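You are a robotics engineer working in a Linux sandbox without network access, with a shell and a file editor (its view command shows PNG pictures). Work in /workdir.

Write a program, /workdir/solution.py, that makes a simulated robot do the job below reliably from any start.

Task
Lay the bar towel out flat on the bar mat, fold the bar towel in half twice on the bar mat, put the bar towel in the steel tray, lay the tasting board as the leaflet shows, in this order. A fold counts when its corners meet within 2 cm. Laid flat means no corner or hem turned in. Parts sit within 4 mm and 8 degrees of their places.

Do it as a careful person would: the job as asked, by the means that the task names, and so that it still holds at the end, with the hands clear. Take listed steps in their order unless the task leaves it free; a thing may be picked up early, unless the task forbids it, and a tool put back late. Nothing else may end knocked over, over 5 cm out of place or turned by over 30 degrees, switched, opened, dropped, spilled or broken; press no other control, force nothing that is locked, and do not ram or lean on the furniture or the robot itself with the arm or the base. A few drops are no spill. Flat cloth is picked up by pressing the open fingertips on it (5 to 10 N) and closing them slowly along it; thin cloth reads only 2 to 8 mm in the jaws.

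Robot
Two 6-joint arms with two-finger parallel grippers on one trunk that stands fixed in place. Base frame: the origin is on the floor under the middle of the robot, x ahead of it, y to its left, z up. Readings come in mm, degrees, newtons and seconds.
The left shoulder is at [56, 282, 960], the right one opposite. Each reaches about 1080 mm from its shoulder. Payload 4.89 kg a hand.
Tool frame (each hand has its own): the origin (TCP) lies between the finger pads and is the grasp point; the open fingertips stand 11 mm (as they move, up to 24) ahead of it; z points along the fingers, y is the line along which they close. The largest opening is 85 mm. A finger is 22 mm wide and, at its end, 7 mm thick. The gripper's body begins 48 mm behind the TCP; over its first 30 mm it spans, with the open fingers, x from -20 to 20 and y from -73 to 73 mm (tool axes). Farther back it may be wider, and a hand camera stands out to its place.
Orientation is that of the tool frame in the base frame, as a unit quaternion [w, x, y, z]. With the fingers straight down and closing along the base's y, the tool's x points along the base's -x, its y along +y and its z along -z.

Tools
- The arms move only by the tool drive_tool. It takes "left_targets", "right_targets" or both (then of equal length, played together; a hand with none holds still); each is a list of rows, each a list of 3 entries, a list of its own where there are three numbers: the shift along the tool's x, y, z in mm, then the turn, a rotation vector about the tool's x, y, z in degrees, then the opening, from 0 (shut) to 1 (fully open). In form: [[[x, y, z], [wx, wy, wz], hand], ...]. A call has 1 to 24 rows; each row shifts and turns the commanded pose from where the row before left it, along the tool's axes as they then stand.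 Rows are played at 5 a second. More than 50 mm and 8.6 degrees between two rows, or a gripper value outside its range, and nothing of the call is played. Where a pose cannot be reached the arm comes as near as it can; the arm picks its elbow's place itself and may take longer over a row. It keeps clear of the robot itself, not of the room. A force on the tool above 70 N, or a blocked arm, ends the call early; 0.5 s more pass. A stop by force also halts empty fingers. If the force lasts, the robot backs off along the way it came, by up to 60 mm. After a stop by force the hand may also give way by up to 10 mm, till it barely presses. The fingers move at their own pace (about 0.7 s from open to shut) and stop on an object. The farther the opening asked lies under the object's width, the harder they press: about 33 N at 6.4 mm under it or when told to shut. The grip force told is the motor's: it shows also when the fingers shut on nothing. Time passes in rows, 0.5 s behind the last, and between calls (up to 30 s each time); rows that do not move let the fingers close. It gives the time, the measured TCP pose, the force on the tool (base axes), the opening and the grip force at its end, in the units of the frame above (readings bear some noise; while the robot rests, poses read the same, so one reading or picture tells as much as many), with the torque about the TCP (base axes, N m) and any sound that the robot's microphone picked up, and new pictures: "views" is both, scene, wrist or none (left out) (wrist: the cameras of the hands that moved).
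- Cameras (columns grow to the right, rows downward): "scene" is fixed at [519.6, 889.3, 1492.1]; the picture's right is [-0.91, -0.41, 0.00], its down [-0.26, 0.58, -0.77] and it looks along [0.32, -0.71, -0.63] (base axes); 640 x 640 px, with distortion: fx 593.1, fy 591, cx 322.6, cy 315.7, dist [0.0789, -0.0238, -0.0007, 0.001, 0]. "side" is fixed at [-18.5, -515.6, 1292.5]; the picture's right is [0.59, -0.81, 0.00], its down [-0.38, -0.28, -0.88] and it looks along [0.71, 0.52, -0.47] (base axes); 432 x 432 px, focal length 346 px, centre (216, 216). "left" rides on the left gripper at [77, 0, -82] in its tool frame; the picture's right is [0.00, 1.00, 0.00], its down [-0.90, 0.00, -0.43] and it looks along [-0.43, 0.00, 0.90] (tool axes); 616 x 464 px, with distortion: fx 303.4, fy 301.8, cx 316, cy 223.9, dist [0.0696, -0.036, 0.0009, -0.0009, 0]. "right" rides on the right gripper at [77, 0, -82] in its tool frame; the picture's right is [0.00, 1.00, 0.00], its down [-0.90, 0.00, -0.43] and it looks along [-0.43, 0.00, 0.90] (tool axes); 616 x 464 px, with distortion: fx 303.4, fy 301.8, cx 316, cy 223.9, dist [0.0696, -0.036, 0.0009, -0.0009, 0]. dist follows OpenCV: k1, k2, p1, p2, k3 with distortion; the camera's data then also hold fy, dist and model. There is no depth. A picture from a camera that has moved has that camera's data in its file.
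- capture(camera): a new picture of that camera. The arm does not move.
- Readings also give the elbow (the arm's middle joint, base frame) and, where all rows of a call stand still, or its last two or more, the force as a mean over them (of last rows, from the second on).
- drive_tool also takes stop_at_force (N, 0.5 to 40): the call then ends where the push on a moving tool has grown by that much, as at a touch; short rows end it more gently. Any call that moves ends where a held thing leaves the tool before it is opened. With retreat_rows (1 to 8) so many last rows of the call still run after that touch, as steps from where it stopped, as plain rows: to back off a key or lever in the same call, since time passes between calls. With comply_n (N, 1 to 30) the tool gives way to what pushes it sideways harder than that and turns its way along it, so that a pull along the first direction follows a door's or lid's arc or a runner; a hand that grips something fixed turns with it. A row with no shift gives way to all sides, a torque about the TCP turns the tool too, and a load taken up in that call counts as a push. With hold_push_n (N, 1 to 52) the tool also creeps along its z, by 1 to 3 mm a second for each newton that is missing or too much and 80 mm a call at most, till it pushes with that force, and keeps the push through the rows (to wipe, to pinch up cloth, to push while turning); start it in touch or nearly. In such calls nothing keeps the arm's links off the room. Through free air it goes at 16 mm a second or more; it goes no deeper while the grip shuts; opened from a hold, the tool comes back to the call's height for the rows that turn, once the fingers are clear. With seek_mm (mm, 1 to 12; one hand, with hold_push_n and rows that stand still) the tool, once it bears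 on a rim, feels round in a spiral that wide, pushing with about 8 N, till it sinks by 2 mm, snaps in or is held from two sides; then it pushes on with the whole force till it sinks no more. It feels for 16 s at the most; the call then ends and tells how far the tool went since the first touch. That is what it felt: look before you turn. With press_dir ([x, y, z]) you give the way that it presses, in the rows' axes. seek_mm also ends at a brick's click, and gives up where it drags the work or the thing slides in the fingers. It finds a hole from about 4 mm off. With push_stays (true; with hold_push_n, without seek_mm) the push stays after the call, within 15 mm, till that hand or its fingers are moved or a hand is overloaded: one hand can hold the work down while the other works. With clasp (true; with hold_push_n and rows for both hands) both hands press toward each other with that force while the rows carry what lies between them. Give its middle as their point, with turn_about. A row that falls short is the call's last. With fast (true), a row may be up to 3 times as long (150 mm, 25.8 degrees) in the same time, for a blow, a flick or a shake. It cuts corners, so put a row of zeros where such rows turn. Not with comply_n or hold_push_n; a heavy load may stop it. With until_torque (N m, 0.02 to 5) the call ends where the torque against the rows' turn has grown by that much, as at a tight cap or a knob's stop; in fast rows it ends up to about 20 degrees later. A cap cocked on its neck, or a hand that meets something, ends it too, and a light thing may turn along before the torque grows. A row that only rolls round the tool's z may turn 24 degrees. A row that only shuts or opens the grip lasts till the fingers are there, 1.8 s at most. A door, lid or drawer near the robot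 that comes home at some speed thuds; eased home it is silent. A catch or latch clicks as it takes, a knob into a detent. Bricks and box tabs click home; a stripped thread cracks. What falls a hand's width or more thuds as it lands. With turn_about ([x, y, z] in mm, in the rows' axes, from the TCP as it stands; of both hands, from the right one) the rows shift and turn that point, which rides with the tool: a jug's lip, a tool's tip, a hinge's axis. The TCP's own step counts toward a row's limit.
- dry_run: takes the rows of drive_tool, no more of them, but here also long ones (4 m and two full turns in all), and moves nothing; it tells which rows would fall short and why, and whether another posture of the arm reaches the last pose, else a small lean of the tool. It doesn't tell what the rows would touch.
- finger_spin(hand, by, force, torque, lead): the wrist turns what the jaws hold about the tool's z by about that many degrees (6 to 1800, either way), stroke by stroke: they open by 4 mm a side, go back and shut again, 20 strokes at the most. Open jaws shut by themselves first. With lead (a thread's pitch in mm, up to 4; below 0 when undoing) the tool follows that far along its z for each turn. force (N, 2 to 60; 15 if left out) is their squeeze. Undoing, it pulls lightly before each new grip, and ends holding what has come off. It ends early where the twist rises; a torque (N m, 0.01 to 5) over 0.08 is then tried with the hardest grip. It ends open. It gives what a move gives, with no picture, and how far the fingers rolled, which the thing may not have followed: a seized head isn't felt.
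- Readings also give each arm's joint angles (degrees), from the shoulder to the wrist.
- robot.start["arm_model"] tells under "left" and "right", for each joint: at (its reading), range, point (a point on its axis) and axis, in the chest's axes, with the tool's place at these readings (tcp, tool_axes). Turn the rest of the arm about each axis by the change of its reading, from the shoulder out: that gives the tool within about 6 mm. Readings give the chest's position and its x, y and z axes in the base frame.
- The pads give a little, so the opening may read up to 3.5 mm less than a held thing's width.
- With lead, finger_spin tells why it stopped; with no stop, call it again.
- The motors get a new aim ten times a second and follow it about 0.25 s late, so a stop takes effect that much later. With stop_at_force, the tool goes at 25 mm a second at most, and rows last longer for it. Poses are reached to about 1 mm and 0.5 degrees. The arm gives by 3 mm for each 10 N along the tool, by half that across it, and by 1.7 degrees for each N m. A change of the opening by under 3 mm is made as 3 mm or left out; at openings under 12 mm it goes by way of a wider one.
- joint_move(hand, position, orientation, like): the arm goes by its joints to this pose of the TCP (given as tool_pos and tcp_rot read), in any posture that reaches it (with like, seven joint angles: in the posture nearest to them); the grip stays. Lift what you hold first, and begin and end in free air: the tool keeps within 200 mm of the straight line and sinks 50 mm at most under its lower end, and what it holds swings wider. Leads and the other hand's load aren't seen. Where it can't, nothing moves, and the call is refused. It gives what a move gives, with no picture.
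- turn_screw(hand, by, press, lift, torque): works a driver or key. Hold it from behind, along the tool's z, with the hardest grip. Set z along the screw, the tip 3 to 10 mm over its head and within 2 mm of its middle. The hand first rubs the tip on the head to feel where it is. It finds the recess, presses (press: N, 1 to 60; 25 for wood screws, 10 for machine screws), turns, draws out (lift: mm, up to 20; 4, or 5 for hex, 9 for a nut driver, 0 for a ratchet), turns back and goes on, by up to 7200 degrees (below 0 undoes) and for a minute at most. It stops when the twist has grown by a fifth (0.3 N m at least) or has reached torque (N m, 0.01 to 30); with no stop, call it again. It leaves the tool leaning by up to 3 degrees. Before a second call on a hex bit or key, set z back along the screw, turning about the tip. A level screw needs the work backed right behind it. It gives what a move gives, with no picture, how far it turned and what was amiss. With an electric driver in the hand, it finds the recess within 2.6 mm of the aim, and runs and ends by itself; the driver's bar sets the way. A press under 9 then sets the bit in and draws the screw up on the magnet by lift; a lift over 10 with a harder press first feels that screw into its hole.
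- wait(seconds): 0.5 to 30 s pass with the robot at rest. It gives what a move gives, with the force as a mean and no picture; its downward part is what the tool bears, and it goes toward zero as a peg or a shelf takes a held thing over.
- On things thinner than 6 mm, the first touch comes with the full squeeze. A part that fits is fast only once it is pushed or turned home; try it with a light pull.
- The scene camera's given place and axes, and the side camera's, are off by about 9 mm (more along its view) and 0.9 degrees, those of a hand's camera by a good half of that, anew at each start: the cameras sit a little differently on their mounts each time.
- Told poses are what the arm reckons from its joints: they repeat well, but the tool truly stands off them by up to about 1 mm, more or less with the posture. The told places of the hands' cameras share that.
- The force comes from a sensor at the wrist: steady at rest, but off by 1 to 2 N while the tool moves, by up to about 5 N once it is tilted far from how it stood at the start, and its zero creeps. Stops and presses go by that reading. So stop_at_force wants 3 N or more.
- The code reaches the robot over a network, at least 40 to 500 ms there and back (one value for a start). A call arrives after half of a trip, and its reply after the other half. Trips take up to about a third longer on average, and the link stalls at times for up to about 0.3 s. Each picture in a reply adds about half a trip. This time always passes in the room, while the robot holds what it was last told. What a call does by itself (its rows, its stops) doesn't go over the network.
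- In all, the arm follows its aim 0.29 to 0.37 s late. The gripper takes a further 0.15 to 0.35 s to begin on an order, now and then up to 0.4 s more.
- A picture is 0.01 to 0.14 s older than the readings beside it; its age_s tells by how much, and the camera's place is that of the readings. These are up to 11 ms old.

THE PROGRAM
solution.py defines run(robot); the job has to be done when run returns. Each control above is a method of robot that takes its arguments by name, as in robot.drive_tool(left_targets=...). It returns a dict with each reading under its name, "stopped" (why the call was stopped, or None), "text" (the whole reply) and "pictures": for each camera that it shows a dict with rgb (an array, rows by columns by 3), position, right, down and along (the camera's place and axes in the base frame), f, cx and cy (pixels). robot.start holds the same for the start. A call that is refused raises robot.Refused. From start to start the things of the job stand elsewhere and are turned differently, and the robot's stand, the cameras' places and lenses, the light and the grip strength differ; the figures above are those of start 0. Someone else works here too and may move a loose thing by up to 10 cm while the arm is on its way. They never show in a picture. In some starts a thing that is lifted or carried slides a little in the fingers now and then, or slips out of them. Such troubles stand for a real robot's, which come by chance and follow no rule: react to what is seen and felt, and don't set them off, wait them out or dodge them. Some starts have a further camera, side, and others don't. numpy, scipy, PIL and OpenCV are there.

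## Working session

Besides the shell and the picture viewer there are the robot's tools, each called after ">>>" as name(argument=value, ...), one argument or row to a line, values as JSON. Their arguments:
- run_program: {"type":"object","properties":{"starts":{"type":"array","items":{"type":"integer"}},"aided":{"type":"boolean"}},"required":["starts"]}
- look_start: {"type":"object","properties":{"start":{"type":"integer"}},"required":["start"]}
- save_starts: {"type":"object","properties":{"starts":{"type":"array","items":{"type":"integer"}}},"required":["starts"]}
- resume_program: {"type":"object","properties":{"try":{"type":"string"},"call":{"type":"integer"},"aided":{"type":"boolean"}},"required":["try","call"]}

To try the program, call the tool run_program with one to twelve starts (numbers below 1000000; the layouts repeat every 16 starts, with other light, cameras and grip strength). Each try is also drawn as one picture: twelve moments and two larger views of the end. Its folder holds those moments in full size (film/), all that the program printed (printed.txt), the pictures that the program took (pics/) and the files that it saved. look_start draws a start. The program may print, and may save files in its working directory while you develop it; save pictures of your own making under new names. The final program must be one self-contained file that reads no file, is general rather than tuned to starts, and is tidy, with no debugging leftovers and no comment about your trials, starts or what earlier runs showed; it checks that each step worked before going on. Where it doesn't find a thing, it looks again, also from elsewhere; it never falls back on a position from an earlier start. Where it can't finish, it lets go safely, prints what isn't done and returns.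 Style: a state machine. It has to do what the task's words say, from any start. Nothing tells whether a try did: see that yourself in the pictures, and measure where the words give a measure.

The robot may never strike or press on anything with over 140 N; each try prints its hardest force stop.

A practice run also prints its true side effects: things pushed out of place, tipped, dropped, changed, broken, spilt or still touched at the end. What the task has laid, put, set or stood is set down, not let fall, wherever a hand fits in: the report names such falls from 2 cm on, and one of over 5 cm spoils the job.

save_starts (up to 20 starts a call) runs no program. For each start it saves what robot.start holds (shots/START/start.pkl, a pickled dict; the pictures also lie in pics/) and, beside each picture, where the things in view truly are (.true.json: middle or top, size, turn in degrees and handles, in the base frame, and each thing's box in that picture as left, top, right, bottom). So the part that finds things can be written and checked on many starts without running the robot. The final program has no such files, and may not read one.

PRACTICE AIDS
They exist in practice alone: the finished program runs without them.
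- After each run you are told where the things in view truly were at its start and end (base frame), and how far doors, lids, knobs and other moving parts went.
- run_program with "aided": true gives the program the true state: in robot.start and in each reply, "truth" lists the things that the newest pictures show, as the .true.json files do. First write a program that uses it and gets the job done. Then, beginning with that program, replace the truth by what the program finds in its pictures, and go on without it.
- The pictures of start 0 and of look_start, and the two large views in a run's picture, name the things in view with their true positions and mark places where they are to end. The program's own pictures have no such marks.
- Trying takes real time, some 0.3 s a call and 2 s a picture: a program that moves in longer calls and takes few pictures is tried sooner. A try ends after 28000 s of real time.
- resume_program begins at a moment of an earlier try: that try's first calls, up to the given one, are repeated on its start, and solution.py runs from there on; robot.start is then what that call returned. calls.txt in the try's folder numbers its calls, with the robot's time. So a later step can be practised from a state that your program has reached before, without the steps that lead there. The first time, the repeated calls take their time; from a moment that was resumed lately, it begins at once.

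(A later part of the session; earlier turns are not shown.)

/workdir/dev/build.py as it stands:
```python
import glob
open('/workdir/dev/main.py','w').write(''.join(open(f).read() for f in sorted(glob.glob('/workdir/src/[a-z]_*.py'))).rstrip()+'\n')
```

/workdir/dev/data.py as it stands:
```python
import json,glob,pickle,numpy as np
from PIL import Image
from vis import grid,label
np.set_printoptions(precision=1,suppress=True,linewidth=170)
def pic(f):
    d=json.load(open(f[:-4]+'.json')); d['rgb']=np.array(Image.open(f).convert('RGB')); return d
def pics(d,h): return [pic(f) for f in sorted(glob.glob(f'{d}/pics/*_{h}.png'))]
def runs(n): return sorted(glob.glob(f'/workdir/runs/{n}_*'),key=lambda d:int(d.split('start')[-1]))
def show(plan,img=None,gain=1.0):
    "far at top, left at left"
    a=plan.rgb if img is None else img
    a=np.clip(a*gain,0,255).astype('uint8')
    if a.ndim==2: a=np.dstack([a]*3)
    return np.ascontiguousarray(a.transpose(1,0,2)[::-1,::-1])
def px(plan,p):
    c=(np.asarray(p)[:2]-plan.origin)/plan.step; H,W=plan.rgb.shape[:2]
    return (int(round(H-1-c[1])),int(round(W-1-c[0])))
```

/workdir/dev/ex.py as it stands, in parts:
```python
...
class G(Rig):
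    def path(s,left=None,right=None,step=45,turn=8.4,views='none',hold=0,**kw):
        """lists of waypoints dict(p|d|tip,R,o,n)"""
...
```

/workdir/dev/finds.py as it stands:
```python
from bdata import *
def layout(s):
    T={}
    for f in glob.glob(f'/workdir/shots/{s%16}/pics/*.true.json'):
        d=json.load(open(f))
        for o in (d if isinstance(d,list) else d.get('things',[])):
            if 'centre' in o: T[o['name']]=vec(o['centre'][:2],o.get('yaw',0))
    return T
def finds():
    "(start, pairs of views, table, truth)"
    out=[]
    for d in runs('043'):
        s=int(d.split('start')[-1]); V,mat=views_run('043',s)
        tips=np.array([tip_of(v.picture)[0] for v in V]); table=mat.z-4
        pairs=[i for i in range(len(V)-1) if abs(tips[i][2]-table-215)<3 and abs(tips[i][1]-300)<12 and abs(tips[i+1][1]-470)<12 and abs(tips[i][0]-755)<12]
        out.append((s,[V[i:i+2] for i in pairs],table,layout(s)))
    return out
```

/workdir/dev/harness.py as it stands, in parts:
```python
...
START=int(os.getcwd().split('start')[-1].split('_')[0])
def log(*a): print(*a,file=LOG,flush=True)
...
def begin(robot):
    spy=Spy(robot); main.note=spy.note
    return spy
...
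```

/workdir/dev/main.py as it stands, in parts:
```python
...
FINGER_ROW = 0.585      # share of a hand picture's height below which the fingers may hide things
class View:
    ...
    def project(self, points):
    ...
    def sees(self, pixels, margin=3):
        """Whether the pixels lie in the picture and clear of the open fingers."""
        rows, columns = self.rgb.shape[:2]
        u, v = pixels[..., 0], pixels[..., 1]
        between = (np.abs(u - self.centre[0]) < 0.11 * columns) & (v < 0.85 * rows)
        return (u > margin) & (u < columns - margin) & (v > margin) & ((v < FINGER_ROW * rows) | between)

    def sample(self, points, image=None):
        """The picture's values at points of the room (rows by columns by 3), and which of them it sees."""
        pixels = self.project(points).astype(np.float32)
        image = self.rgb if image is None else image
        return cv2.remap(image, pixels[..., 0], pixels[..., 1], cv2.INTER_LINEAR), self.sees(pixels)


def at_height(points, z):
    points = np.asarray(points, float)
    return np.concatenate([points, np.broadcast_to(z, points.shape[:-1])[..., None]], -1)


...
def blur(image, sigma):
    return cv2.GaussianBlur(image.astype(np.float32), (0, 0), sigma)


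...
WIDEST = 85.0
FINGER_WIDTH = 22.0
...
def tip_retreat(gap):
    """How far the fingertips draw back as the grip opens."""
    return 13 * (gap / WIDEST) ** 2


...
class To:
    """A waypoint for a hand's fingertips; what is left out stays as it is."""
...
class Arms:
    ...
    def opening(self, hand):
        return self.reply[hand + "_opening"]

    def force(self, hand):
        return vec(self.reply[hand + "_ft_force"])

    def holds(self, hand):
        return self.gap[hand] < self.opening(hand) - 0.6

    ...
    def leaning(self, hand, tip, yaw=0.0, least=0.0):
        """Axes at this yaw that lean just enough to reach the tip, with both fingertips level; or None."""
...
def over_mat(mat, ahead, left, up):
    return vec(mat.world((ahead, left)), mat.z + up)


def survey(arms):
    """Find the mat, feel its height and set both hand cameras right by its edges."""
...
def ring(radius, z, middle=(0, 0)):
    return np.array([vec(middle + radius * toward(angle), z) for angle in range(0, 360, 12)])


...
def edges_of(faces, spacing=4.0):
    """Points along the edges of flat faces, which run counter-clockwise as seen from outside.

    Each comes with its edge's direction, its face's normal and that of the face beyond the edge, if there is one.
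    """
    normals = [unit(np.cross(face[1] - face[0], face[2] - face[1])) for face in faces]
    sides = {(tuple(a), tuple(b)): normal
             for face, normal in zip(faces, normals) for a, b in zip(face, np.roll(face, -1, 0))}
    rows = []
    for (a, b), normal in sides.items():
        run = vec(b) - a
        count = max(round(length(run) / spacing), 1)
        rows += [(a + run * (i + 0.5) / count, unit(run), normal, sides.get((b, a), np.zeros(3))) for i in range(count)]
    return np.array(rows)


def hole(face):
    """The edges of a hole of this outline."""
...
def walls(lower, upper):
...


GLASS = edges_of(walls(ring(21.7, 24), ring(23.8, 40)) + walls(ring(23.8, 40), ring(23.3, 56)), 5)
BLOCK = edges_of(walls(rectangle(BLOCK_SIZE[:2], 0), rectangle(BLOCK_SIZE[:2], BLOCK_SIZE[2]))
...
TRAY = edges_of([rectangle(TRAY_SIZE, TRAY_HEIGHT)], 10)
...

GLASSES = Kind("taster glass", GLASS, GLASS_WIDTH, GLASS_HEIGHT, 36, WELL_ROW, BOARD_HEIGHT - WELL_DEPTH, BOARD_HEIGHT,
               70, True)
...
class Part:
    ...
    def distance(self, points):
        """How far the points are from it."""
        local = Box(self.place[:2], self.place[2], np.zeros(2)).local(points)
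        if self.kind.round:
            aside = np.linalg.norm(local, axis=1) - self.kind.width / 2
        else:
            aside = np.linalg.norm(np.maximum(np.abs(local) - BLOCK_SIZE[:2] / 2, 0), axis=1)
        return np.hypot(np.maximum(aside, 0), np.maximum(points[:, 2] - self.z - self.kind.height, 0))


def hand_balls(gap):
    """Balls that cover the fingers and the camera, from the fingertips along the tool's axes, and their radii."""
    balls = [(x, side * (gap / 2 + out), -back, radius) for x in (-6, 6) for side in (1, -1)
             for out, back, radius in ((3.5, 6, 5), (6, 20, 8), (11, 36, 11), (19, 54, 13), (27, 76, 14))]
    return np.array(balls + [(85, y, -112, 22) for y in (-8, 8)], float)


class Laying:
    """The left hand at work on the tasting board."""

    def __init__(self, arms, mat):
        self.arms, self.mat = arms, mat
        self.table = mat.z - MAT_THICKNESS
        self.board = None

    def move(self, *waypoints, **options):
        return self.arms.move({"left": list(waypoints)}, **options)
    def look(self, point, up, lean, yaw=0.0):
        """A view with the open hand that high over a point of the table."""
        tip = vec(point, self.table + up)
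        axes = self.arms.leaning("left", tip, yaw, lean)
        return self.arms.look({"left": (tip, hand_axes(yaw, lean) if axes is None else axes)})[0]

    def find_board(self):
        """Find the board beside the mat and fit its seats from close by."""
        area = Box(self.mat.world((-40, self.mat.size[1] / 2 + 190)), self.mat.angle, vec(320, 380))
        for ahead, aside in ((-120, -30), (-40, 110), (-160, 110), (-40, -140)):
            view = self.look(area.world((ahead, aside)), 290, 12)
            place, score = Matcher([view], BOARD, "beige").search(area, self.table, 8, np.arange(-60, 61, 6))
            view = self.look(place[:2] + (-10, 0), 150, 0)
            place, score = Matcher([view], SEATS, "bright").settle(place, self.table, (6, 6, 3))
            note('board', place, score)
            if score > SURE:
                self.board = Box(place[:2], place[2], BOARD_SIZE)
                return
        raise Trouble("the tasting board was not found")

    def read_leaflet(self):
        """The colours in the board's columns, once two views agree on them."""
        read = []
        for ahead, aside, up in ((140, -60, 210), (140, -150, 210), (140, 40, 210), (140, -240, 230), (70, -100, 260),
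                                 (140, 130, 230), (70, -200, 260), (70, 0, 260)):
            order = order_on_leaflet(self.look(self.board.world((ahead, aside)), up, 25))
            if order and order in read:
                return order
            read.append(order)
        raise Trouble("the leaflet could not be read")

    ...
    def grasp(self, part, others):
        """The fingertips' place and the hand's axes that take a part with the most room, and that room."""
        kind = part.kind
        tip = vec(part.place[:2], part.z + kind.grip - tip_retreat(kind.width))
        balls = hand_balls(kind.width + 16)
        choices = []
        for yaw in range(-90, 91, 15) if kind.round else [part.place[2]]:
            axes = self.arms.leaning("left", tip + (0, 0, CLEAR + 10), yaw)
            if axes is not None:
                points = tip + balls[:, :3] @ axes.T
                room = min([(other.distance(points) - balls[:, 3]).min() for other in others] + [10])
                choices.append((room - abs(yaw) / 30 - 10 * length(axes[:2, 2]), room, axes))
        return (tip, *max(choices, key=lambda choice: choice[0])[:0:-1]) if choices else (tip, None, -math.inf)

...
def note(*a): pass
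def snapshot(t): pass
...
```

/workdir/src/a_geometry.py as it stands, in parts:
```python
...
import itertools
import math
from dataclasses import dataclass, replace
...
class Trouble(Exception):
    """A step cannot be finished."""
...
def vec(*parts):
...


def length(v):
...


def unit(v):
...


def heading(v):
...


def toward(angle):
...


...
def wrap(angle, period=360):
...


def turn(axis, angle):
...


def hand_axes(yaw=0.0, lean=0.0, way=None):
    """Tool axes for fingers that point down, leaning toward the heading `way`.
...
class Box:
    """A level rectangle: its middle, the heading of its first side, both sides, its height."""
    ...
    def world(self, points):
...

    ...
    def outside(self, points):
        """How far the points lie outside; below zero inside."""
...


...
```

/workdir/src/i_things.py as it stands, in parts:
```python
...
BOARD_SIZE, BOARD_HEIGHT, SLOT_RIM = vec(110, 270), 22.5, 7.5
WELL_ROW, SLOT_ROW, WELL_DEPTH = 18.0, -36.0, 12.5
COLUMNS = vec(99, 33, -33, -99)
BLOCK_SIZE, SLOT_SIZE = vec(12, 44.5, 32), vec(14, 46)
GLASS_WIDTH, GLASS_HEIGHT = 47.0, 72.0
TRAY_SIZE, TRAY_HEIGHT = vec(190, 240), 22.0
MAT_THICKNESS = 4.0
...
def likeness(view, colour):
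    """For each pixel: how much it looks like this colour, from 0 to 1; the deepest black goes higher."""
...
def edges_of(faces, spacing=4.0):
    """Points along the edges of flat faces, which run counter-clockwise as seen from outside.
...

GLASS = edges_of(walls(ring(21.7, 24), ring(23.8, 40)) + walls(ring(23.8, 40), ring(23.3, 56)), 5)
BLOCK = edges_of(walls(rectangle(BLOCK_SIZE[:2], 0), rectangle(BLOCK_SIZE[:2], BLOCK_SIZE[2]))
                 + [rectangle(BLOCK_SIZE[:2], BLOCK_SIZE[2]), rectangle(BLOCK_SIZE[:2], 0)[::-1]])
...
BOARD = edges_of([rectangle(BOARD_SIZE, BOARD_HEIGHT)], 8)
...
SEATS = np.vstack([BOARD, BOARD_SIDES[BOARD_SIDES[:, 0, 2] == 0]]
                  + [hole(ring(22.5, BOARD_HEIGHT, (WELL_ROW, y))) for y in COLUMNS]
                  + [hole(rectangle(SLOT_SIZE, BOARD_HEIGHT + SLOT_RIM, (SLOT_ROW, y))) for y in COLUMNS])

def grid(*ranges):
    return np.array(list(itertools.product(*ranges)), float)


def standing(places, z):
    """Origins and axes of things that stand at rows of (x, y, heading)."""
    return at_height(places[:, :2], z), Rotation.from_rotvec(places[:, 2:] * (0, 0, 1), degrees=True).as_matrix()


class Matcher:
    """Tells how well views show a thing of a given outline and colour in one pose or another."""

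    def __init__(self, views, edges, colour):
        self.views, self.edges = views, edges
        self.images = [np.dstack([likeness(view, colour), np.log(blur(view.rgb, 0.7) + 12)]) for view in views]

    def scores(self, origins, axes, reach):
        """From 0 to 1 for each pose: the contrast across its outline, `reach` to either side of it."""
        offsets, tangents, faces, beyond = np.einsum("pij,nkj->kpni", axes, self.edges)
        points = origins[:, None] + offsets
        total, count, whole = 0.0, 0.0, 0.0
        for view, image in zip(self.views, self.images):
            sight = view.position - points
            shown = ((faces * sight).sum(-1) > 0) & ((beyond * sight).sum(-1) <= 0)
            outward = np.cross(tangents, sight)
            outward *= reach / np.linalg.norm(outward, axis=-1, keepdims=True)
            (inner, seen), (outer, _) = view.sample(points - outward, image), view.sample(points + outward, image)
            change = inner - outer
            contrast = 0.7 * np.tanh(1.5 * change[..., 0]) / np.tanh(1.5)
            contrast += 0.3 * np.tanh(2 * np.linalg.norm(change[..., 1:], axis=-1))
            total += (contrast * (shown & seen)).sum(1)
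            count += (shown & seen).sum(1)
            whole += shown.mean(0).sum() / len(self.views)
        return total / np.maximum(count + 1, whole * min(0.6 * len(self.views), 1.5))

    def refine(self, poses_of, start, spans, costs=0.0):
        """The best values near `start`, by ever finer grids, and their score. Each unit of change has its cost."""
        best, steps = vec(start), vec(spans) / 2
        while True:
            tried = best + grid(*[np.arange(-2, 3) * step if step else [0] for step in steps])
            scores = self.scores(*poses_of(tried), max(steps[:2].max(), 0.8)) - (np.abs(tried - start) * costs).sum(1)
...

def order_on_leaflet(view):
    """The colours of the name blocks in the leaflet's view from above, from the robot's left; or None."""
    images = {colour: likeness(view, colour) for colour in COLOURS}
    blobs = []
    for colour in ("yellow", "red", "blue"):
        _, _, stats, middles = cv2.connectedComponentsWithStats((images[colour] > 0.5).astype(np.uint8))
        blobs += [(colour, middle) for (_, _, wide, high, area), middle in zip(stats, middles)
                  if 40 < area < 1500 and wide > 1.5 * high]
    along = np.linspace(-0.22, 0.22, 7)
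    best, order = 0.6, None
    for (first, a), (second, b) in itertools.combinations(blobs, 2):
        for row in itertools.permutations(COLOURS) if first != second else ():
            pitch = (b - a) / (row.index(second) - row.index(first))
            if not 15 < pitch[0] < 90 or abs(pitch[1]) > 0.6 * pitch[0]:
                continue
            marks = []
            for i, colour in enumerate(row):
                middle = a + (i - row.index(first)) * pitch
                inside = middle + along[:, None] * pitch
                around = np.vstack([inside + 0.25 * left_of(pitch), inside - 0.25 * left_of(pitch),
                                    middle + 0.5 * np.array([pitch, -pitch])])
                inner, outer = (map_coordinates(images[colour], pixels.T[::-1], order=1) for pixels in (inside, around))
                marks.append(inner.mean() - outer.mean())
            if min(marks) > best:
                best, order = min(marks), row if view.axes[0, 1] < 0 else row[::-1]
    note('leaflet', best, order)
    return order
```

View /workdir/start0/pics/000_side.png

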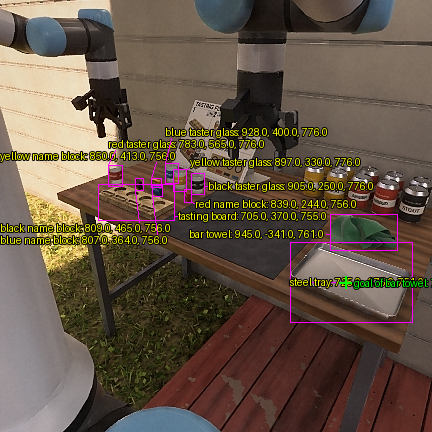

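View /workdir/view/m.png

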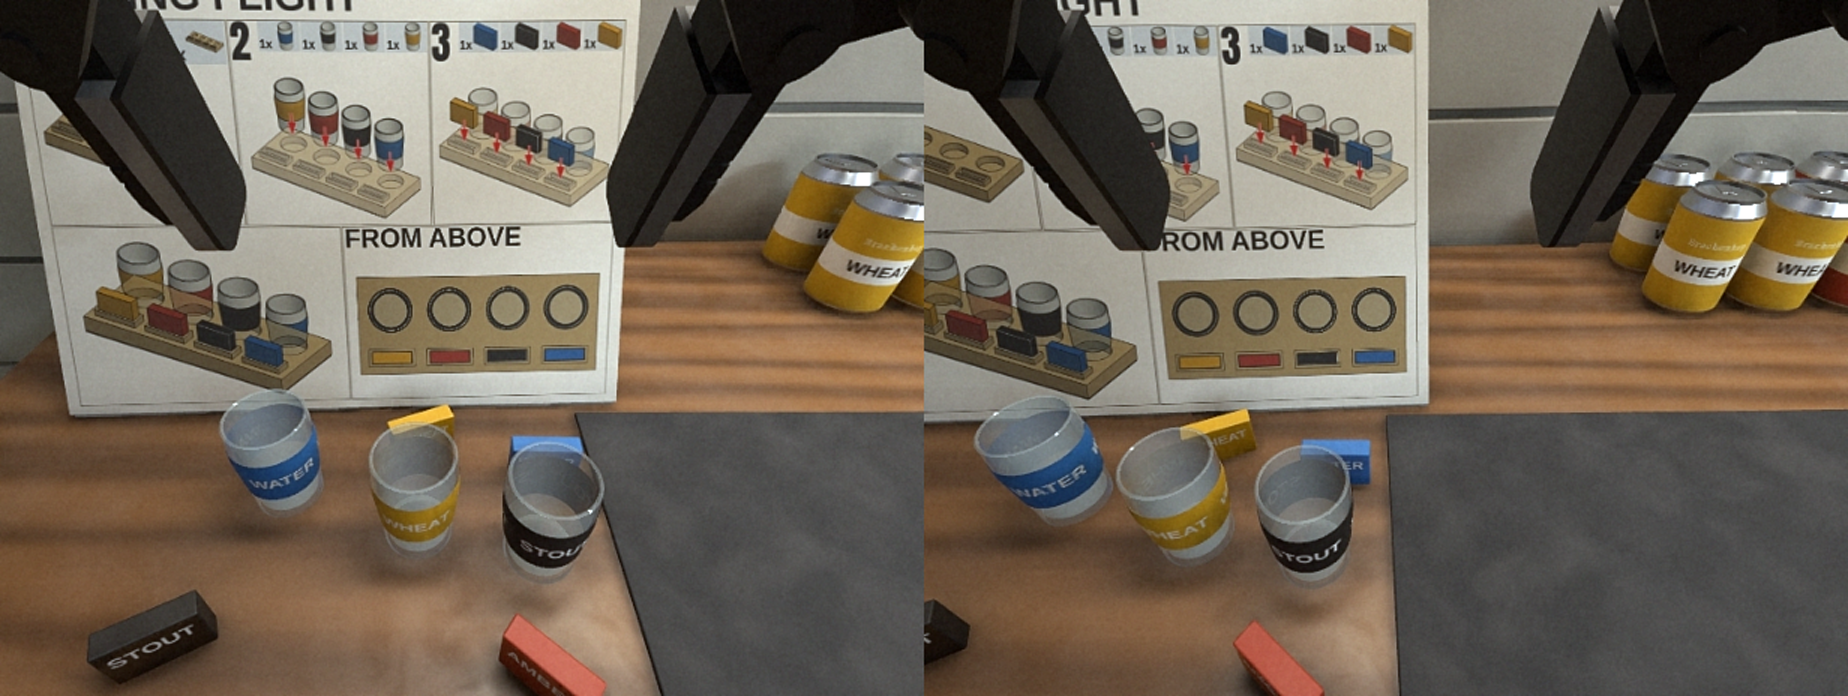

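```bash
cd /workdir; cp -r src old/src_$(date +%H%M); python3 - <<'EOF'
p='src/i_things.py'; s=open(p).read()
a=s.index("def grid(*ranges)"); b=s.index("def order_on_leaflet")
s=s[:a]+'''def grid(*ranges):
    return np.array(list(itertools.product(*ranges)), float)


def placed(places):
    """Origins and axes of things at rows of (x, y, z, heading)."""
    return places[:, :3], Rotation.from_rotvec(places[:, 3:] * (0, 0, 1), degrees=True).as_matrix()


class Matcher:
    """Tells how well views show a thing of a given colour in one pose or another."""

    def __init__(self, views, colour):
        self.views = views
        self.images = [np.dstack([likeness(view, colour), np.log(blur(view.rgb, 0.7) + 12)]) for view in views]

    def scores(self, edges, origins, axes, reach):
        """From 0 to 1 for each pose: the contrast across the thing's outline, `reach` to either side of it."""
        offsets, tangents, faces, beyond = np.einsum("pij,nkj->kpni", axes, edges, optimize=True)
        points = origins[:, None] + offsets
        total, count, whole = 0.0, 0.0, 0.0
        for view, image in zip(self.views, self.images):
            sight = view.position - points
            shown = ((faces * sight).sum(-1) > 0) & ((beyond * sight).sum(-1) <= 0)
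            outward = np.cross(tangents, sight)
            outward *= reach / np.linalg.norm(outward, axis=-1, keepdims=True)
            (inner, seen), (outer, _) = view.sample(points - outward, image), view.sample(points + outward, image)
            change = inner - outer
            contrast = 0.7 * np.tanh(1.5 * change[..., 0]) / np.tanh(1.5)
            contrast += 0.3 * np.tanh(2 * np.linalg.norm(change[..., 1:], axis=-1))
            total += (contrast * (shown & seen)).sum(1)
            count += (shown & seen).sum(1)
            whole += shown.mean(0).sum() / len(self.views)
        return total / np.maximum(count + 1, whole * min(0.6 * len(self.views), 1.5))

    def refine(self, edges, start, spans, poses_of=placed):
        """The best values within about their spans of `start`, by ever finer grids, and their score."""
        best, steps = vec(start), vec(spans) / 2
        while steps[:2].max() > 0.08:
            tried = best + grid(*[np.arange(-2, 3) * step if step else [0] for step in steps])
            best = tried[self.scores(edges, *poses_of(tried), max(steps[:2].max(), 0.8)).argmax()]
            steps = steps / 2
        return best, float(self.scores(edges, *poses_of(best[None]), 2.0)[0])

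    def search(self, edges, area, step, angles, rise=0):
        """The best (x, y, z, heading) in an area and its score; z is the area's, give or take `rise`."""
        spots = area.world(grid(*[np.arange(-side / 2, side / 2, step) for side in area.size]))
        middle = at_height(spots, area.z + edges[:, 0, 2].mean())
        votes = np.zeros(len(spots))
        for view, image in zip(self.views, self.images):
            width = np.ptp(edges[:, 0, :2], axis=0).max() * view.focal[0] / (view.position[2] - area.z)
            change = cv2.morphologyEx(image[..., 0], cv2.MORPH_GRADIENT, np.ones((int(1.2 * width),) * 2))
            change, seen = view.sample(middle[None], change)
            votes += seen[0] * (np.minimum(change[0], 1) - 0.6)
        places = np.array([vec(spot, area.z, angle) for spot in spots[votes > 0] for angle in angles])
        if not len(places):
            return vec(area.middle, area.z, 0), 0.0
        scores = np.concatenate([self.scores(edges, *placed(places[i:i + 300]), step)
                                 for i in range(0, len(places), 300)])
        return self.refine(edges, places[scores.argmax()], (step, step, rise, np.ptp(angles[:2])))


'''+s[b:]
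s=s.replace('''GLASS = edges_of(''','''TOPPLE = turn((0, 1, 0), 90)        # lays a thing down with its top toward its heading


def toppled(edges, size):
    """The edges of a thing that lies with its middle over the origin."""
    edges = edges @ TOPPLE.T
    edges[:, 0] += (-size[2] / 2, 0, size[0] / 2)
    return edges


GLASS = edges_of(''')
s=s.replace("GLASS_WIDTH, GLASS_HEIGHT = 47.0, 72.0","GLASS_SIZE = vec(47, 47, 72)")
open(p,'w').write(s)
EOF
cat > src/j_board.py <<'EOF'


# ---------------------------------------------------------------- laying the tasting board

LIKELY, SURE = 0.5, 0.7     # scores of a thing that is seen
CLEAR = 95.0                # carried this high, a part passes over all glasses


@dataclass(frozen=True, eq=False)
class Kind:
    name: str
    edges: np.ndarray
    size: np.ndarray
    grip: float         # the fingertips' height over its foot
    row: float          # its seats: how far ahead of the board's middle they are,
    floor: float        # how high their floors
    rim: float          # and their rims lie over the table,
    yaw: float          # and how the hand is turned there
    pale: float         # this far from its middle toward its top, it is paler than at the same distance below
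    round: bool


GLASSES = Kind("taster glass", GLASS, GLASS_SIZE, 36, WELL_ROW, BOARD_HEIGHT - WELL_DEPTH, BOARD_HEIGHT, 70, -36, True)
BLOCKS = Kind("name block", BLOCK, BLOCK_SIZE, 15, SLOT_ROW, BOARD_HEIGHT, BOARD_HEIGHT + SLOT_RIM, 0, 4, False)


@dataclass(eq=False)
class Part:
    kind: Kind
    colour: str
    place: np.ndarray   # x, y, z and heading
    lying: bool = False

    @property
    def size(self):
        return self.kind.size[::-1] if self.lying else self.kind.size

    @property
    def round(self):
        return self.kind.round and not self.lying

    @property
    def edges(self):
        return toppled(self.kind.edges, self.kind.size) if self.lying else self.kind.edges

    def distance(self, points):
        """How far the points are from it."""
        local = Box(self.place[:2], self.place[3], self.size[:2]).local(points)
        if self.round:
            aside = np.linalg.norm(local, axis=1) - self.size[0] / 2
        else:
            aside = np.linalg.norm(np.maximum(np.abs(local) - self.size[:2] / 2, 0), axis=1)
        return np.hypot(np.maximum(aside, 0), np.maximum(points[:, 2] - self.place[2] - self.size[2], 0))


@dataclass
class Grip:
    """A held part's origin and axes, from the fingertips along the tool's axes."""
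    origin: np.ndarray
    axes: np.ndarray

    def at(self, place, **pace):
        """The waypoint that puts the part at (x, y, z, heading)."""
        axes = turn((0, 0, 1), place[3]) @ self.axes.T
        return To(place[:3] - axes @ self.origin, axes, **pace)


def raised(place, by):
    return place + (0, 0, by, 0)


def hand_balls(gap):
    """Balls that cover the fingers and the camera, from the fingertips along the tool's axes, and their radii."""
    balls = [(x, side * (gap / 2 + out), -back, radius) for x in (-6, 6) for side in (1, -1)
             for out, back, radius in ((3.5, 6, 5), (6, 20, 8), (11, 36, 11), (19, 54, 13), (27, 76, 14))]
    return np.array(balls + [(85, y, -112, 22) for y in (-8, 8)], float)


class Laying:
    """The left hand at work on the tasting board."""

    def __init__(self, arms, mat):
        self.arms, self.mat = arms, mat
        self.table = mat.z - MAT_THICKNESS
        self.board, self.order = None, None
        self.seated = set()

    def move(self, *waypoints, **options):
        return self.arms.move({"left": list(waypoints)}, **options)

    def look(self, point, up, lean, yaw=0.0):
        """A view with the open hand that high over a point of the table."""
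        tip = vec(point, self.table + up)
        axes = self.arms.leaning("left", tip, yaw, lean)
        return self.arms.look({"left": (tip, hand_axes(yaw, lean) if axes is None else axes)})[0]

    def fit_board(self, view, place, spans):
        """Set the board's place by the edges that a view shows above the fingers. True if they are there."""
        origin, axes = placed(place[None])
        pixels = view.project(origin + SEATS[:, 0] @ axes[0].T)
        shown = view.sees(pixels) & (pixels[:, 1] < (FINGER_ROW - 0.035) * len(view.rgb))
        place, score = Matcher([view], "bright").refine(SEATS[shown], place, spans) if shown.sum() > 20 else (place, 0)
        note('board', place.round(1).tolist(), round(score * 100))
        if score > LIKELY:
            self.board = Box(place[:2], place[3], BOARD_SIZE, self.table)
        return score > LIKELY

    def find_board(self):
        """Find the board beside the mat and fit its seats from close by."""
        area = Box(self.mat.world((-40, self.mat.size[1] / 2 + 190)), self.mat.angle, vec(320, 380), self.table)
        for ahead, aside in ((-120, -30), (-40, 110), (-160, 110), (-40, -140)):
            view = self.look(area.world((ahead, aside)), 290, 12)
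            place, _ = Matcher([view], "beige").search(BOARD, area, 8, np.arange(-60, 61, 6))
            if self.fit_board(self.look(place[:2] + (10, 0), 150, 0), place, (6, 6, 0, 3)):
                return
        raise Trouble("the tasting board was not found")

    def read_leaflet(self):
        """Read the colours in the board's columns, until two views agree on them."""
        read = []
        for ahead, aside, up in ((140, -60, 210), (140, -150, 210), (140, 40, 210), (140, -240, 230), (70, -100, 260),
                                 (140, 130, 230), (70, -200, 260), (70, 0, 260)):
            self.order = order_on_leaflet(self.look(self.board.world((ahead, aside)), up, 25))
            if self.order and self.order in read:
                return
            read.append(self.order)
        raise Trouble("the leaflet could not be read")

    def seat(self, kind, colour):
        column = COLUMNS[self.order.index(colour)]
        return vec(self.board.world((kind.row, column)), self.table + kind.floor, self.board.angle)

    def check_seats(self, kinds):
        """Look which parts of these kinds sit in their seats. True if all do."""
        views = [self.look(self.board.world(spot), 190, 4) for spot in ((-45, 65), (-10, -65))]
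        for kind, colour in itertools.product(kinds, self.order):
            seat = self.seat(kind, colour)
            shown = kind.edges[kind.edges[:, 0, 2] > kind.rim - kind.floor]
            place, score = Matcher(views, colour).refine(shown, seat, (3, 3, 6, 0))
            note('check', kind.name, colour, (place - seat).round(1).tolist(), round(score * 100))
            if score > 0.4 and length((place - seat)[:2]) < 5.5 and abs(place[2] - seat[2]) < 5.5:
                self.seated.add((kind, colour))
            else:
                self.seated.discard((kind, colour))
        return not any(self.missing(kind) for kind in kinds)

    def missing(self, kind):
        return [colour for colour in self.order if (kind, colour) not in self.seated]

    def find_part(self, views, kind, colour):
        """The likeliest way in which the views show a part, standing or lying, on the table or the board; or None."""
        table = Box(self.board.world((110, -30)), self.board.angle, vec(440, 680), self.table)
        board = replace(self.board, z=self.table + BOARD_HEIGHT)
        matcher, best, found = Matcher(views, colour), LIKELY, None
        for (area, rise), lying in itertools.product(((table, 0), (board, 8)), (False, True)):
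            part = Part(kind, colour, None, lying)
            part.place, score = matcher.search(part.edges, area, 4, [0] if part.round else np.arange(-90, 90, 15), rise)
            note('found', kind.name, colour, lying, part.place, round(score * 100))
            if score > best:
                best, found = score, part
            if score > SURE:
                break
        if found and self.mat.outside(found.place) < 0:
            found.place[2] = self.mat.z
        return found

    def find_parts(self, kind):
        """The parts of a kind that are not yet seated, as many as can be seen."""
        colours, parts = self.missing(kind), []
        for spots in (((50, -70), (50, 100)), ((130, -190), (130, 0)), ((130, 200), (-40, 200)),
                      ((-60, -100), (-60, 60)), ((-20, -340), (20, -200))):
            views = [self.look(self.board.world(spot), 215, 18) for spot in spots]
            parts = [part for colour in colours if (part := self.find_part(views, kind, colour))]
            if parts:
                break
        return parts

    def grasp(self, part, others):
        """The fingertips' place and the hand's axes that take a part with the most room, and that room."""
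        width = part.size[1]
        height = max(part.size[2] / 2 - 10, 2) if part.lying else part.kind.grip
        tip = part.place[:3] + (0, 0, height - tip_retreat(width))
        balls = hand_balls(width + 16)
        best = (-math.inf, None, -math.inf)
        for yaw in range(-90, 91, 15) if part.round else [wrap(part.place[3], 180)]:
            axes = self.arms.leaning("left", tip + (0, 0, CLEAR + 10), yaw)
            if axes is not None:
                lifted = tip + (0, 0, max(FINGER_WIDTH / 2 * length(axes[:2, 2]) - height + 1, 0))
                points = lifted + balls[:, :3] @ axes.T
                room = min([(other.distance(points) - balls[:, 3]).min() for other in others] + [10])
                merit = room - abs(yaw) / 30 - 10 * length(axes[:2, 2])
                best = (merit, To(lifted, axes), room) if merit > best[0] else best
        return best[1:]

    def sight(self, part, others):
        """Look at a part from close by and set its place right. Gives the view, or None if it is not there."""
        for _ in range(3):
            grasp, _ = self.grasp(part, others)
            if grasp is None:
                return None
            back = unit(grasp.axes[:, 0] * (1, 1, 0))
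            view = self.arms.look({"left": (vec(grasp.tip[:2], part.place[2] + CLEAR) + 25 * back, grasp.axes)})[0]
            place, score = Matcher([view], part.colour).refine(part.edges, part.place, (8, 8, 0, 0 if part.round else 10))
            note('close', part.colour, place, round(score * 100))
            shift, part.place = length((place - part.place)[:2]), place
            if score < LIKELY:
                return None
            if shift < 6:
                return view
        return None

    def take(self, part, grasp):
        """Pick a part up at this waypoint. Gives the grip, or None."""
        arms, width = self.arms, part.size[1]
        above = vec(grasp.tip[:2], part.place[2] + CLEAR)
        self.move(To(above, grasp.axes, width + 16), To(rows=2))
        reached = self.move(To(grasp.tip, step=10), To(), stop_at_force=8)
        if reached:
            self.move(To(gap=width - 12, rows=4), To(rows=3))
        note('gripped', reached)
        if not reached or abs(arms.opening("left") - width + 1) > 5:
            self.move(To(gap=width + 16), To(rows=3), To(above, step=20))
            return None
        axes = arms.axes("left")
        return Grip(axes.T @ (part.place[:3] - arms.tip("left")) * (1, 0, 1),
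                    axes.T @ turn((0, 0, 1), heading(axes[:, 1]) - 90))

    def carry(self, grip, place, **options):
        """Take the held part over the others to a place in the air. False, with the hand open, if it got lost."""
        clear = vec(place[:2], self.table + CLEAR, place[3])
        carried = self.move(To(by=(0, 0, CLEAR - 5), step=20), grip.at(clear, step=30), grip.at(place, step=20),
                            To(rows=2), **options)
        if carried and self.arms.holds("left"):
            return True
        note('SLIP')
        if self.arms.holds("left"):
            self.move(To(by=(0, 0, -2 * CLEAR), step=10), stop_at_force=4)
        self.release(WIDEST - 20)
        return False

    def release(self, width):
        self.move(To(gap=width + 7, rows=2), To(rows=3), To(by=(0, 0, 25), step=10), To(by=(0, 0, 60)))

    def set_down(self, part, grip, place):
        """Set the held part down on a level spot. True if it got there."""
        if not self.carry(grip, raised(place, 20)):
            return False
        self.move(grip.at(raised(place, -20), step=3), stop_at_force=3)
        self.move(To(rows=4), hold_push_n=3, press_dir=self.downward())
        self.release(part.size[1])
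        return True

    def downward(self):
        return (-self.arms.axes("left")[2]).tolist()

    def height_over(self, grip, place):
        return (self.arms.tip("left") + self.arms.axes("left") @ grip.origin)[2] - place[2]

    def shift_in_hand(self, view, part, grip):
        """How far the view shows the held part off its place in the grip, and the score of that."""
        tip, axes = self.arms.tip("left"), self.arms.axes("left")

        def poses_of(shifts):
            return tip + (at_height(shifts, 0) + grip.origin) @ axes.T, np.tile(axes @ grip.axes, (len(shifts), 1, 1))

        shift, score = Matcher([view], part.colour).refine(part.edges, (0, 0), (4, 3), poses_of)
        note('in hand', shift.round(1).tolist(), round(score * 100))
        return vec(shift, 0), score

    def put(self, part, grip, wary):
        """Set the held part in its seat. True if it went in; if not, it is put back where it stood.

        When `wary`, it is also put back if it has slid in the fingers.
        """
        kind, turned = part.kind, vec(0, 0, 0, part.kind.yaw)
        depth = kind.rim - kind.floor
        home = vec(part.place[:3], heading(self.arms.axes("left")[:, 1]) - 90)
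        if not self.carry(grip, raised(self.seat(kind, part.colour) + turned, depth + (22 if kind.round else 40)), look=True):
            return False
        snapshot('hover')
        view = self.arms.view("left")
        shift, score = self.shift_in_hand(view, part, grip)
        if (self.fit_board(view, vec(self.board.middle, self.table, self.board.angle), (5, 5, 0, 2))
                and not (wary and (score < 0.6 or abs(shift[0]) > 3.5))):
            seat, grip = self.seat(kind, part.colour) + turned, replace(grip, origin=grip.origin + shift)
            self.move(grip.at(raised(seat, depth + 5), step=10), To(rows=2))
            self.move(grip.at(raised(seat, -12), step=2.5), stop_at_force=4)
            self.move(To(rows=6), hold_push_n=4, press_dir=self.downward())
            high = self.height_over(grip, seat)
            note('down', high, self.arms.force("left"))
            if high > depth / 2:
                self.move(To(rows=10), hold_push_n=8, seek_mm=4, press_dir=self.downward())
                note('sought', self.height_over(grip, seat), self.arms.force("left"))
            if self.height_over(grip, seat) < max(depth / 2, high - 0.7 * depth):
                self.release(part.size[1])
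                snapshot('put')
                return True
        note('PUT BACK')
        self.set_down(part, grip, raised(home, 0) if self.board.outside(home) > 0 else self.spare_spot(home[3]))
        return False

    def spare_spot(self, angle):
        return vec(self.mat.world((-75, self.mat.size[1] / 2 - 110)), self.mat.z, angle)

    def stand_up(self, part, grip):
        """Lay the held, fallen part on the mat, take it again aslant and tip it upright."""
        kind, yaw = part.kind, heading(self.arms.axes("left")[:, 1]) - 90
        part.place = self.spare_spot(self.mat.angle + math.copysign(90, yaw))
        view = self.set_down(part, grip, part.place) and self.sight(part, [])
        if not view:
            return
        snapshot('lying')
        middle = part.place[:2] + toward(part.place[3]) * np.array([[kind.pale], [-kind.pale]])
        strips = middle[:, None] + np.linspace(-14, 14, 15)[:, None] * toward(part.place[3] + 90)
        ahead, behind = view.sample(at_height(strips, self.mat.z + part.size[2] * (0.5 if kind.round else 1)))[0].mean((1, 2))
        note('ends', ahead, behind)
        part.place[3] = wrap(part.place[3] + (0 if ahead > behind else 180))
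        tip = part.place[:3] + (0, 0, max(part.size[2] / 2 - 5, 10))
        grip = self.take(part, To(tip, hand_axes(part.place[3], -50)))
        if grip:
            foot = grip.origin + grip.axes @ (-kind.size[2] / 2, 0, kind.size[0] / 2)
            self.set_down(part, Grip(foot, grip.axes @ TOPPLE), part.place)
            snapshot('stood')

    def lay(self, kind):
        """Seat all parts of a kind that are not yet seated."""
        tries = Counter()
        while self.missing(kind):
            parts = self.find_parts(kind)
            if not parts:
                raise Trouble(f"the {self.missing(kind)[0]} {kind.name} was not found")
            around = parts + [Part(*seated, self.seat(*seated)) for seated in self.seated]
            others = {part: [other for other in around if other is not part] for part in parts}
            part = max(parts, key=lambda part: min(self.grasp(part, others[part])[1], 3) - 10 * tries[part.colour])
            tries[part.colour] += 1
            if tries[part.colour] > 6:
                raise Trouble(f"the {part.colour} {kind.name} could not be seated")
            note('TAKE', part.colour, kind.name)
            grip = self.sight(part, others[part]) and self.take(part, self.grasp(part, others[part])[0])
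            if grip and part.lying:
                self.stand_up(part, grip)
            elif grip and self.put(part, grip, wary=tries[part.colour] < 3):
                self.seated.add((kind, part.colour))
            else:
                self.find_board()
EOF
sed -i 's/^import math$/import math\nfrom collections import Counter/' src/a_geometry.py; python3 dev/build.py
cat > /tmp/t2.py <<'EOF'
import sys; sys.path.insert(0,'/workdir/dev')
from finds import *
import time,main,types
for s,pairs,table,T in finds():
    if s not in (96,98,99,105,107): continue
    w=Laying(None,Box(vec(800,-10),0,vec(370,430),table+4)); w.board=Box(vec(705,370),0,BOARD_SIZE,table); out=[]
    for kind in (GLASSES,BLOCKS):
        for c in ('black','blue'):
            t0=time.time(); L=[]; main.note=lambda *a: L.append(a[-1])
            V=pairs[0] if kind.round or len(pairs)<5 or s in (99,103) else pairs[4]
            if s==99: V=pairs[-1]
            p=w.find_part(V,kind,c); t=T[f'{c} {kind.name}']
            out.append(f"{c[:3]}{kind.name.split()[1][0]} {L} {p and p.lying} {p and (p.place[:3]-vec(t[:2],table)).round()} {time.time()-t0:.1f}s")
    print(s,' | '.join(out))
EOF
python3 /tmp/t2.py
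```

```text
96 blag [85] False [-0.  2.  0.] 4.8s | blug [83] False [-2.  2.  0.] 1.3s | blab [74] False [-2.  1.  0.] 15.0s | blub [90] False [-1.  1.  0.] 2.3s
98 blag [87] False [1. 0. 0.] 5.7s | blug [86] False [2. 2. 0.] 1.8s | blab [88] False [1. 2. 0.] 21.1s | blub [94] False [2. 1. 0.] 4.6s
99 blag [56, 47, 77] False [-152.   91.    9.] 57.9s | blug [33, 81] True [27. 32.  0.] 22.0s | blab [93] False [-0.  1.  0.] 18.7s | blub [93] False [-1.  1.  0.] 6.0s
105 blag [70, 44, 30, 39] False [-1. -0.  0.] 90.1s | blug [80] False [ 0. -0.  0.] 1.0s | blab [83] False [ 1. -0.  0.] 15.9s | blub [96] False [0. 0. 0.] 3.4s
107 blag [87] False [1. 0. 0.] 6.6s | blug [86] False [1. 1. 0.] 1.7s | blab [88] False [0. 1. 0.] 23.4s | blub [96] False [ 2. -0.  0.] 5.8s
```

```bash
cd /workdir; python3 - <<'EOF'
p='src/i_things.py'; s=open(p).read()
a=s.index("    def search(self"); b=s.index("def order_on_leaflet")
s=s[:a]+'''    def search(self, edges, area, step, angles, rise=0):
        """The best (x, y, z, heading) in an area and its score; z is the area's, give or take `rise`."""
        spots = area.world(grid(*[np.arange(-side / 2, side / 2, step) for side in area.size]))
        middles = at_height(spots, area.z + edges[:, 0, 2].mean())[None]
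        votes = np.zeros(len(spots))
        for view, image in zip(self.views, self.images):
            sizes = np.sort(np.ptp(edges[:, 0, :2], axis=0)) * view.focal[0] / (view.position[2] - area.z)
            narrow, wide = (np.ones((int(size) + 1,) * 2) for size in sizes * (1, 1.3))
            stands_out, seen = view.sample(middles, cv2.dilate(image[..., 0], narrow) - cv2.erode(image[..., 0], wide))
            votes += seen[0] * (np.minimum(stands_out[0], 1) - 0.65)
        places = np.array([vec(spot, area.z, angle) for spot in spots[votes > 0] for angle in angles])
        if not len(places):
            return vec(area.middle, area.z, 0), 0.0
        for some, kept in ((edges[::5], 300), (edges, 1)):
            scores = np.concatenate([self.scores(some, *placed(places[i:i + 300]), step)
                                     for i in range(0, len(places), 300)])
            places = places[np.argsort(-scores)[:kept]]
        return self.refine(edges, places[0], (step, step, rise, np.ptp(angles[:2])))


'''+s[b:]
s=s.replace('''offsets, tangents, faces, beyond = np.einsum("pij,nkj->kpni", axes, edges, optimize=True)''','''offsets, tangents, faces, beyond = edges.swapaxes(0, 1)[:, None] @ axes.swapaxes(1, 2)''')
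s=s.replace('''shown = ((faces * sight).sum(-1) > 0) & ((beyond * sight).sum(-1) <= 0)''','''shown = (dot(faces, sight) > 0) & (dot(beyond, sight) <= 0)''')
s=s.replace('''outward *= reach / np.linalg.norm(outward, axis=-1, keepdims=True)''','''outward *= reach / np.sqrt(dot(outward, outward))[..., None]''')
s=s.replace('''np.tanh(2 * np.linalg.norm(change[..., 1:], axis=-1))''','''np.tanh(2 * np.sqrt(dot(change[..., 1:], change[..., 1:])))''')
s=s.replace('''def grid(*ranges):''','''def dot(a, b):
    return np.einsum("...i,...i", a, b)


def grid(*ranges):''')
s=s.replace("ring(21.7, 24), ring(23.8, 40)) + walls(ring(23.8, 40), ring(23.3, 56)), 5)","ring(21.7, 24), ring(23.8, 40)) + walls(ring(23.8, 40), ring(23.3, 56)), 6)")
s=s.replace('''    return np.array(rows)


def hole''','''    return np.array([row for row in rows if row[2] @ row[3] < 1 - 1e-9])


def hole''') if False else s
open(p,'w').write(s)
EOF
python3 dev/build.py; python3 /tmp/t2.py; python3 -c "
import sys; sys.path.insert(0,'/workdir/dev')
from main import *
print(len(GLASS),len(BLOCK),len(SEATS),len(TRAY))"
```

```text
96 blag [85] False [-0.  2.  0.] 0.5s | blug [83] False [-2.  2.  0.] 0.2s | blab [74] False [-2.  1.  0.] 0.7s | blub [90] False [-1.  1.  0.] 0.1s
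98 blag [87] False [1. 0. 0.] 0.6s | blug [86] False [2. 2. 0.] 0.2s | blab [88] False [1. 2. 0.] 1.2s | blub [94] False [2. 1. 0.] 0.2s
99 blag [56, 47, 77] False [-152.   91.    9.] 4.3s | blug [33, 81] True [27. 32.  0.] 1.4s | blab [93] False [-0.  1.  0.] 1.0s | blub [93] False [-1.  1.  0.] 0.2s
105 blag [70, 44, 30, 39] False [-1. -0.  0.] 7.6s | blug [80] False [ 0. -0.  0.] 0.2s | blab [83] False [ 1. -0.  0.] 1.6s | blub [96] False [0. 0. 0.] 0.1s
107 blag [87] False [1. 0. 0.] 0.6s | blug [86] False [1. 1. 0.] 0.2s | blab [88] False [0. 1. 0.] 1.3s | blub [96] False [ 2. -0.  0.] 0.2s
480 176 440 86
```

```bash
cd /workdir; cat > solution.py <<'EOF'
import sys
sys.path.insert(0,'/workdir/dev')
from harness import *
def run(robot):
    spy=begin(robot); arms=Arms(spy); rnd=random.Random(START)
    mat=survey(arms)
    pickle.dump((mat,arms.mounts,arms.balance),open('cal.pkl','wb'))
    w=Laying(arms,mat); cur=[None]; sight=w.sight; carry=w.carry; put=w.put; puts=[0]
    drops={rnd.randrange(1,5),rnd.randrange(6,10)} if START%4 else set()
    def tr(n):
        o=spy.truth.get(n); return o and (o['centre'],o['yaw'],o['tilt'])
    def sight2(part,others):
        cur[0]=f'{part.colour} {part.kind.name}'; v=sight(part,others); log('   true',cur[0],tr(cur[0])); return v
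    def put2(part,grip,wary):
        puts[0]+=1
        if time.time()-T0>1300: raise Trouble('time')
        if puts[0] not in drops: return put(part,grip,wary)
        f=rnd.uniform(0,1); tip=arms.tip('left')+(0,0,90); goal=grip.at(vec(w.seat(part.kind,part.colour)[:2],w.table+CLEAR,part.kind.yaw))
        w.move(To(tip),To(tip+f*(goal.tip-tip),gap=60)); w.move(To(gap=85),To(rows=6),look=True); log('DROPPED',round(f,2),tr(cur[0])); w.release(65); return False
    w.sight=sight2; w.put=put2
    def sn(t):
        if t not in ('hover','lying'): spy.capture(camera='left')
        log('  ',t,tr(cur[0]),'tip',arms.tip('left').round(1).tolist())
    main.snapshot=sn
    try:
        arms.move({'right':To(over_mat(mat,-200,-330,300),hand_axes(mat.angle))})
        w.find_board(); w.read_leaflet()
        for k in range(2):
            w.lay(GLASSES); log('CHECK',w.check_seats([GLASSES]))
            if w.missing(GLASSES): continue
            w.lay(BLOCKS); ok=w.check_seats([GLASSES,BLOCKS]); log('CHECK',ok)
            if ok: break
    except Trouble as e: log('TROUBLE',e)
    except Exception: log(traceback.format_exc())
    for n in spy.truth:
        if 'glass' in n or 'block' in n or 'board' in n: log('FINAL',n,tr(n) if 'centre' in spy.truth[n] else spy.truth[n])
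    log('END',spy.t,time.time()-T0)
EOF
```

```text
(no output)
```

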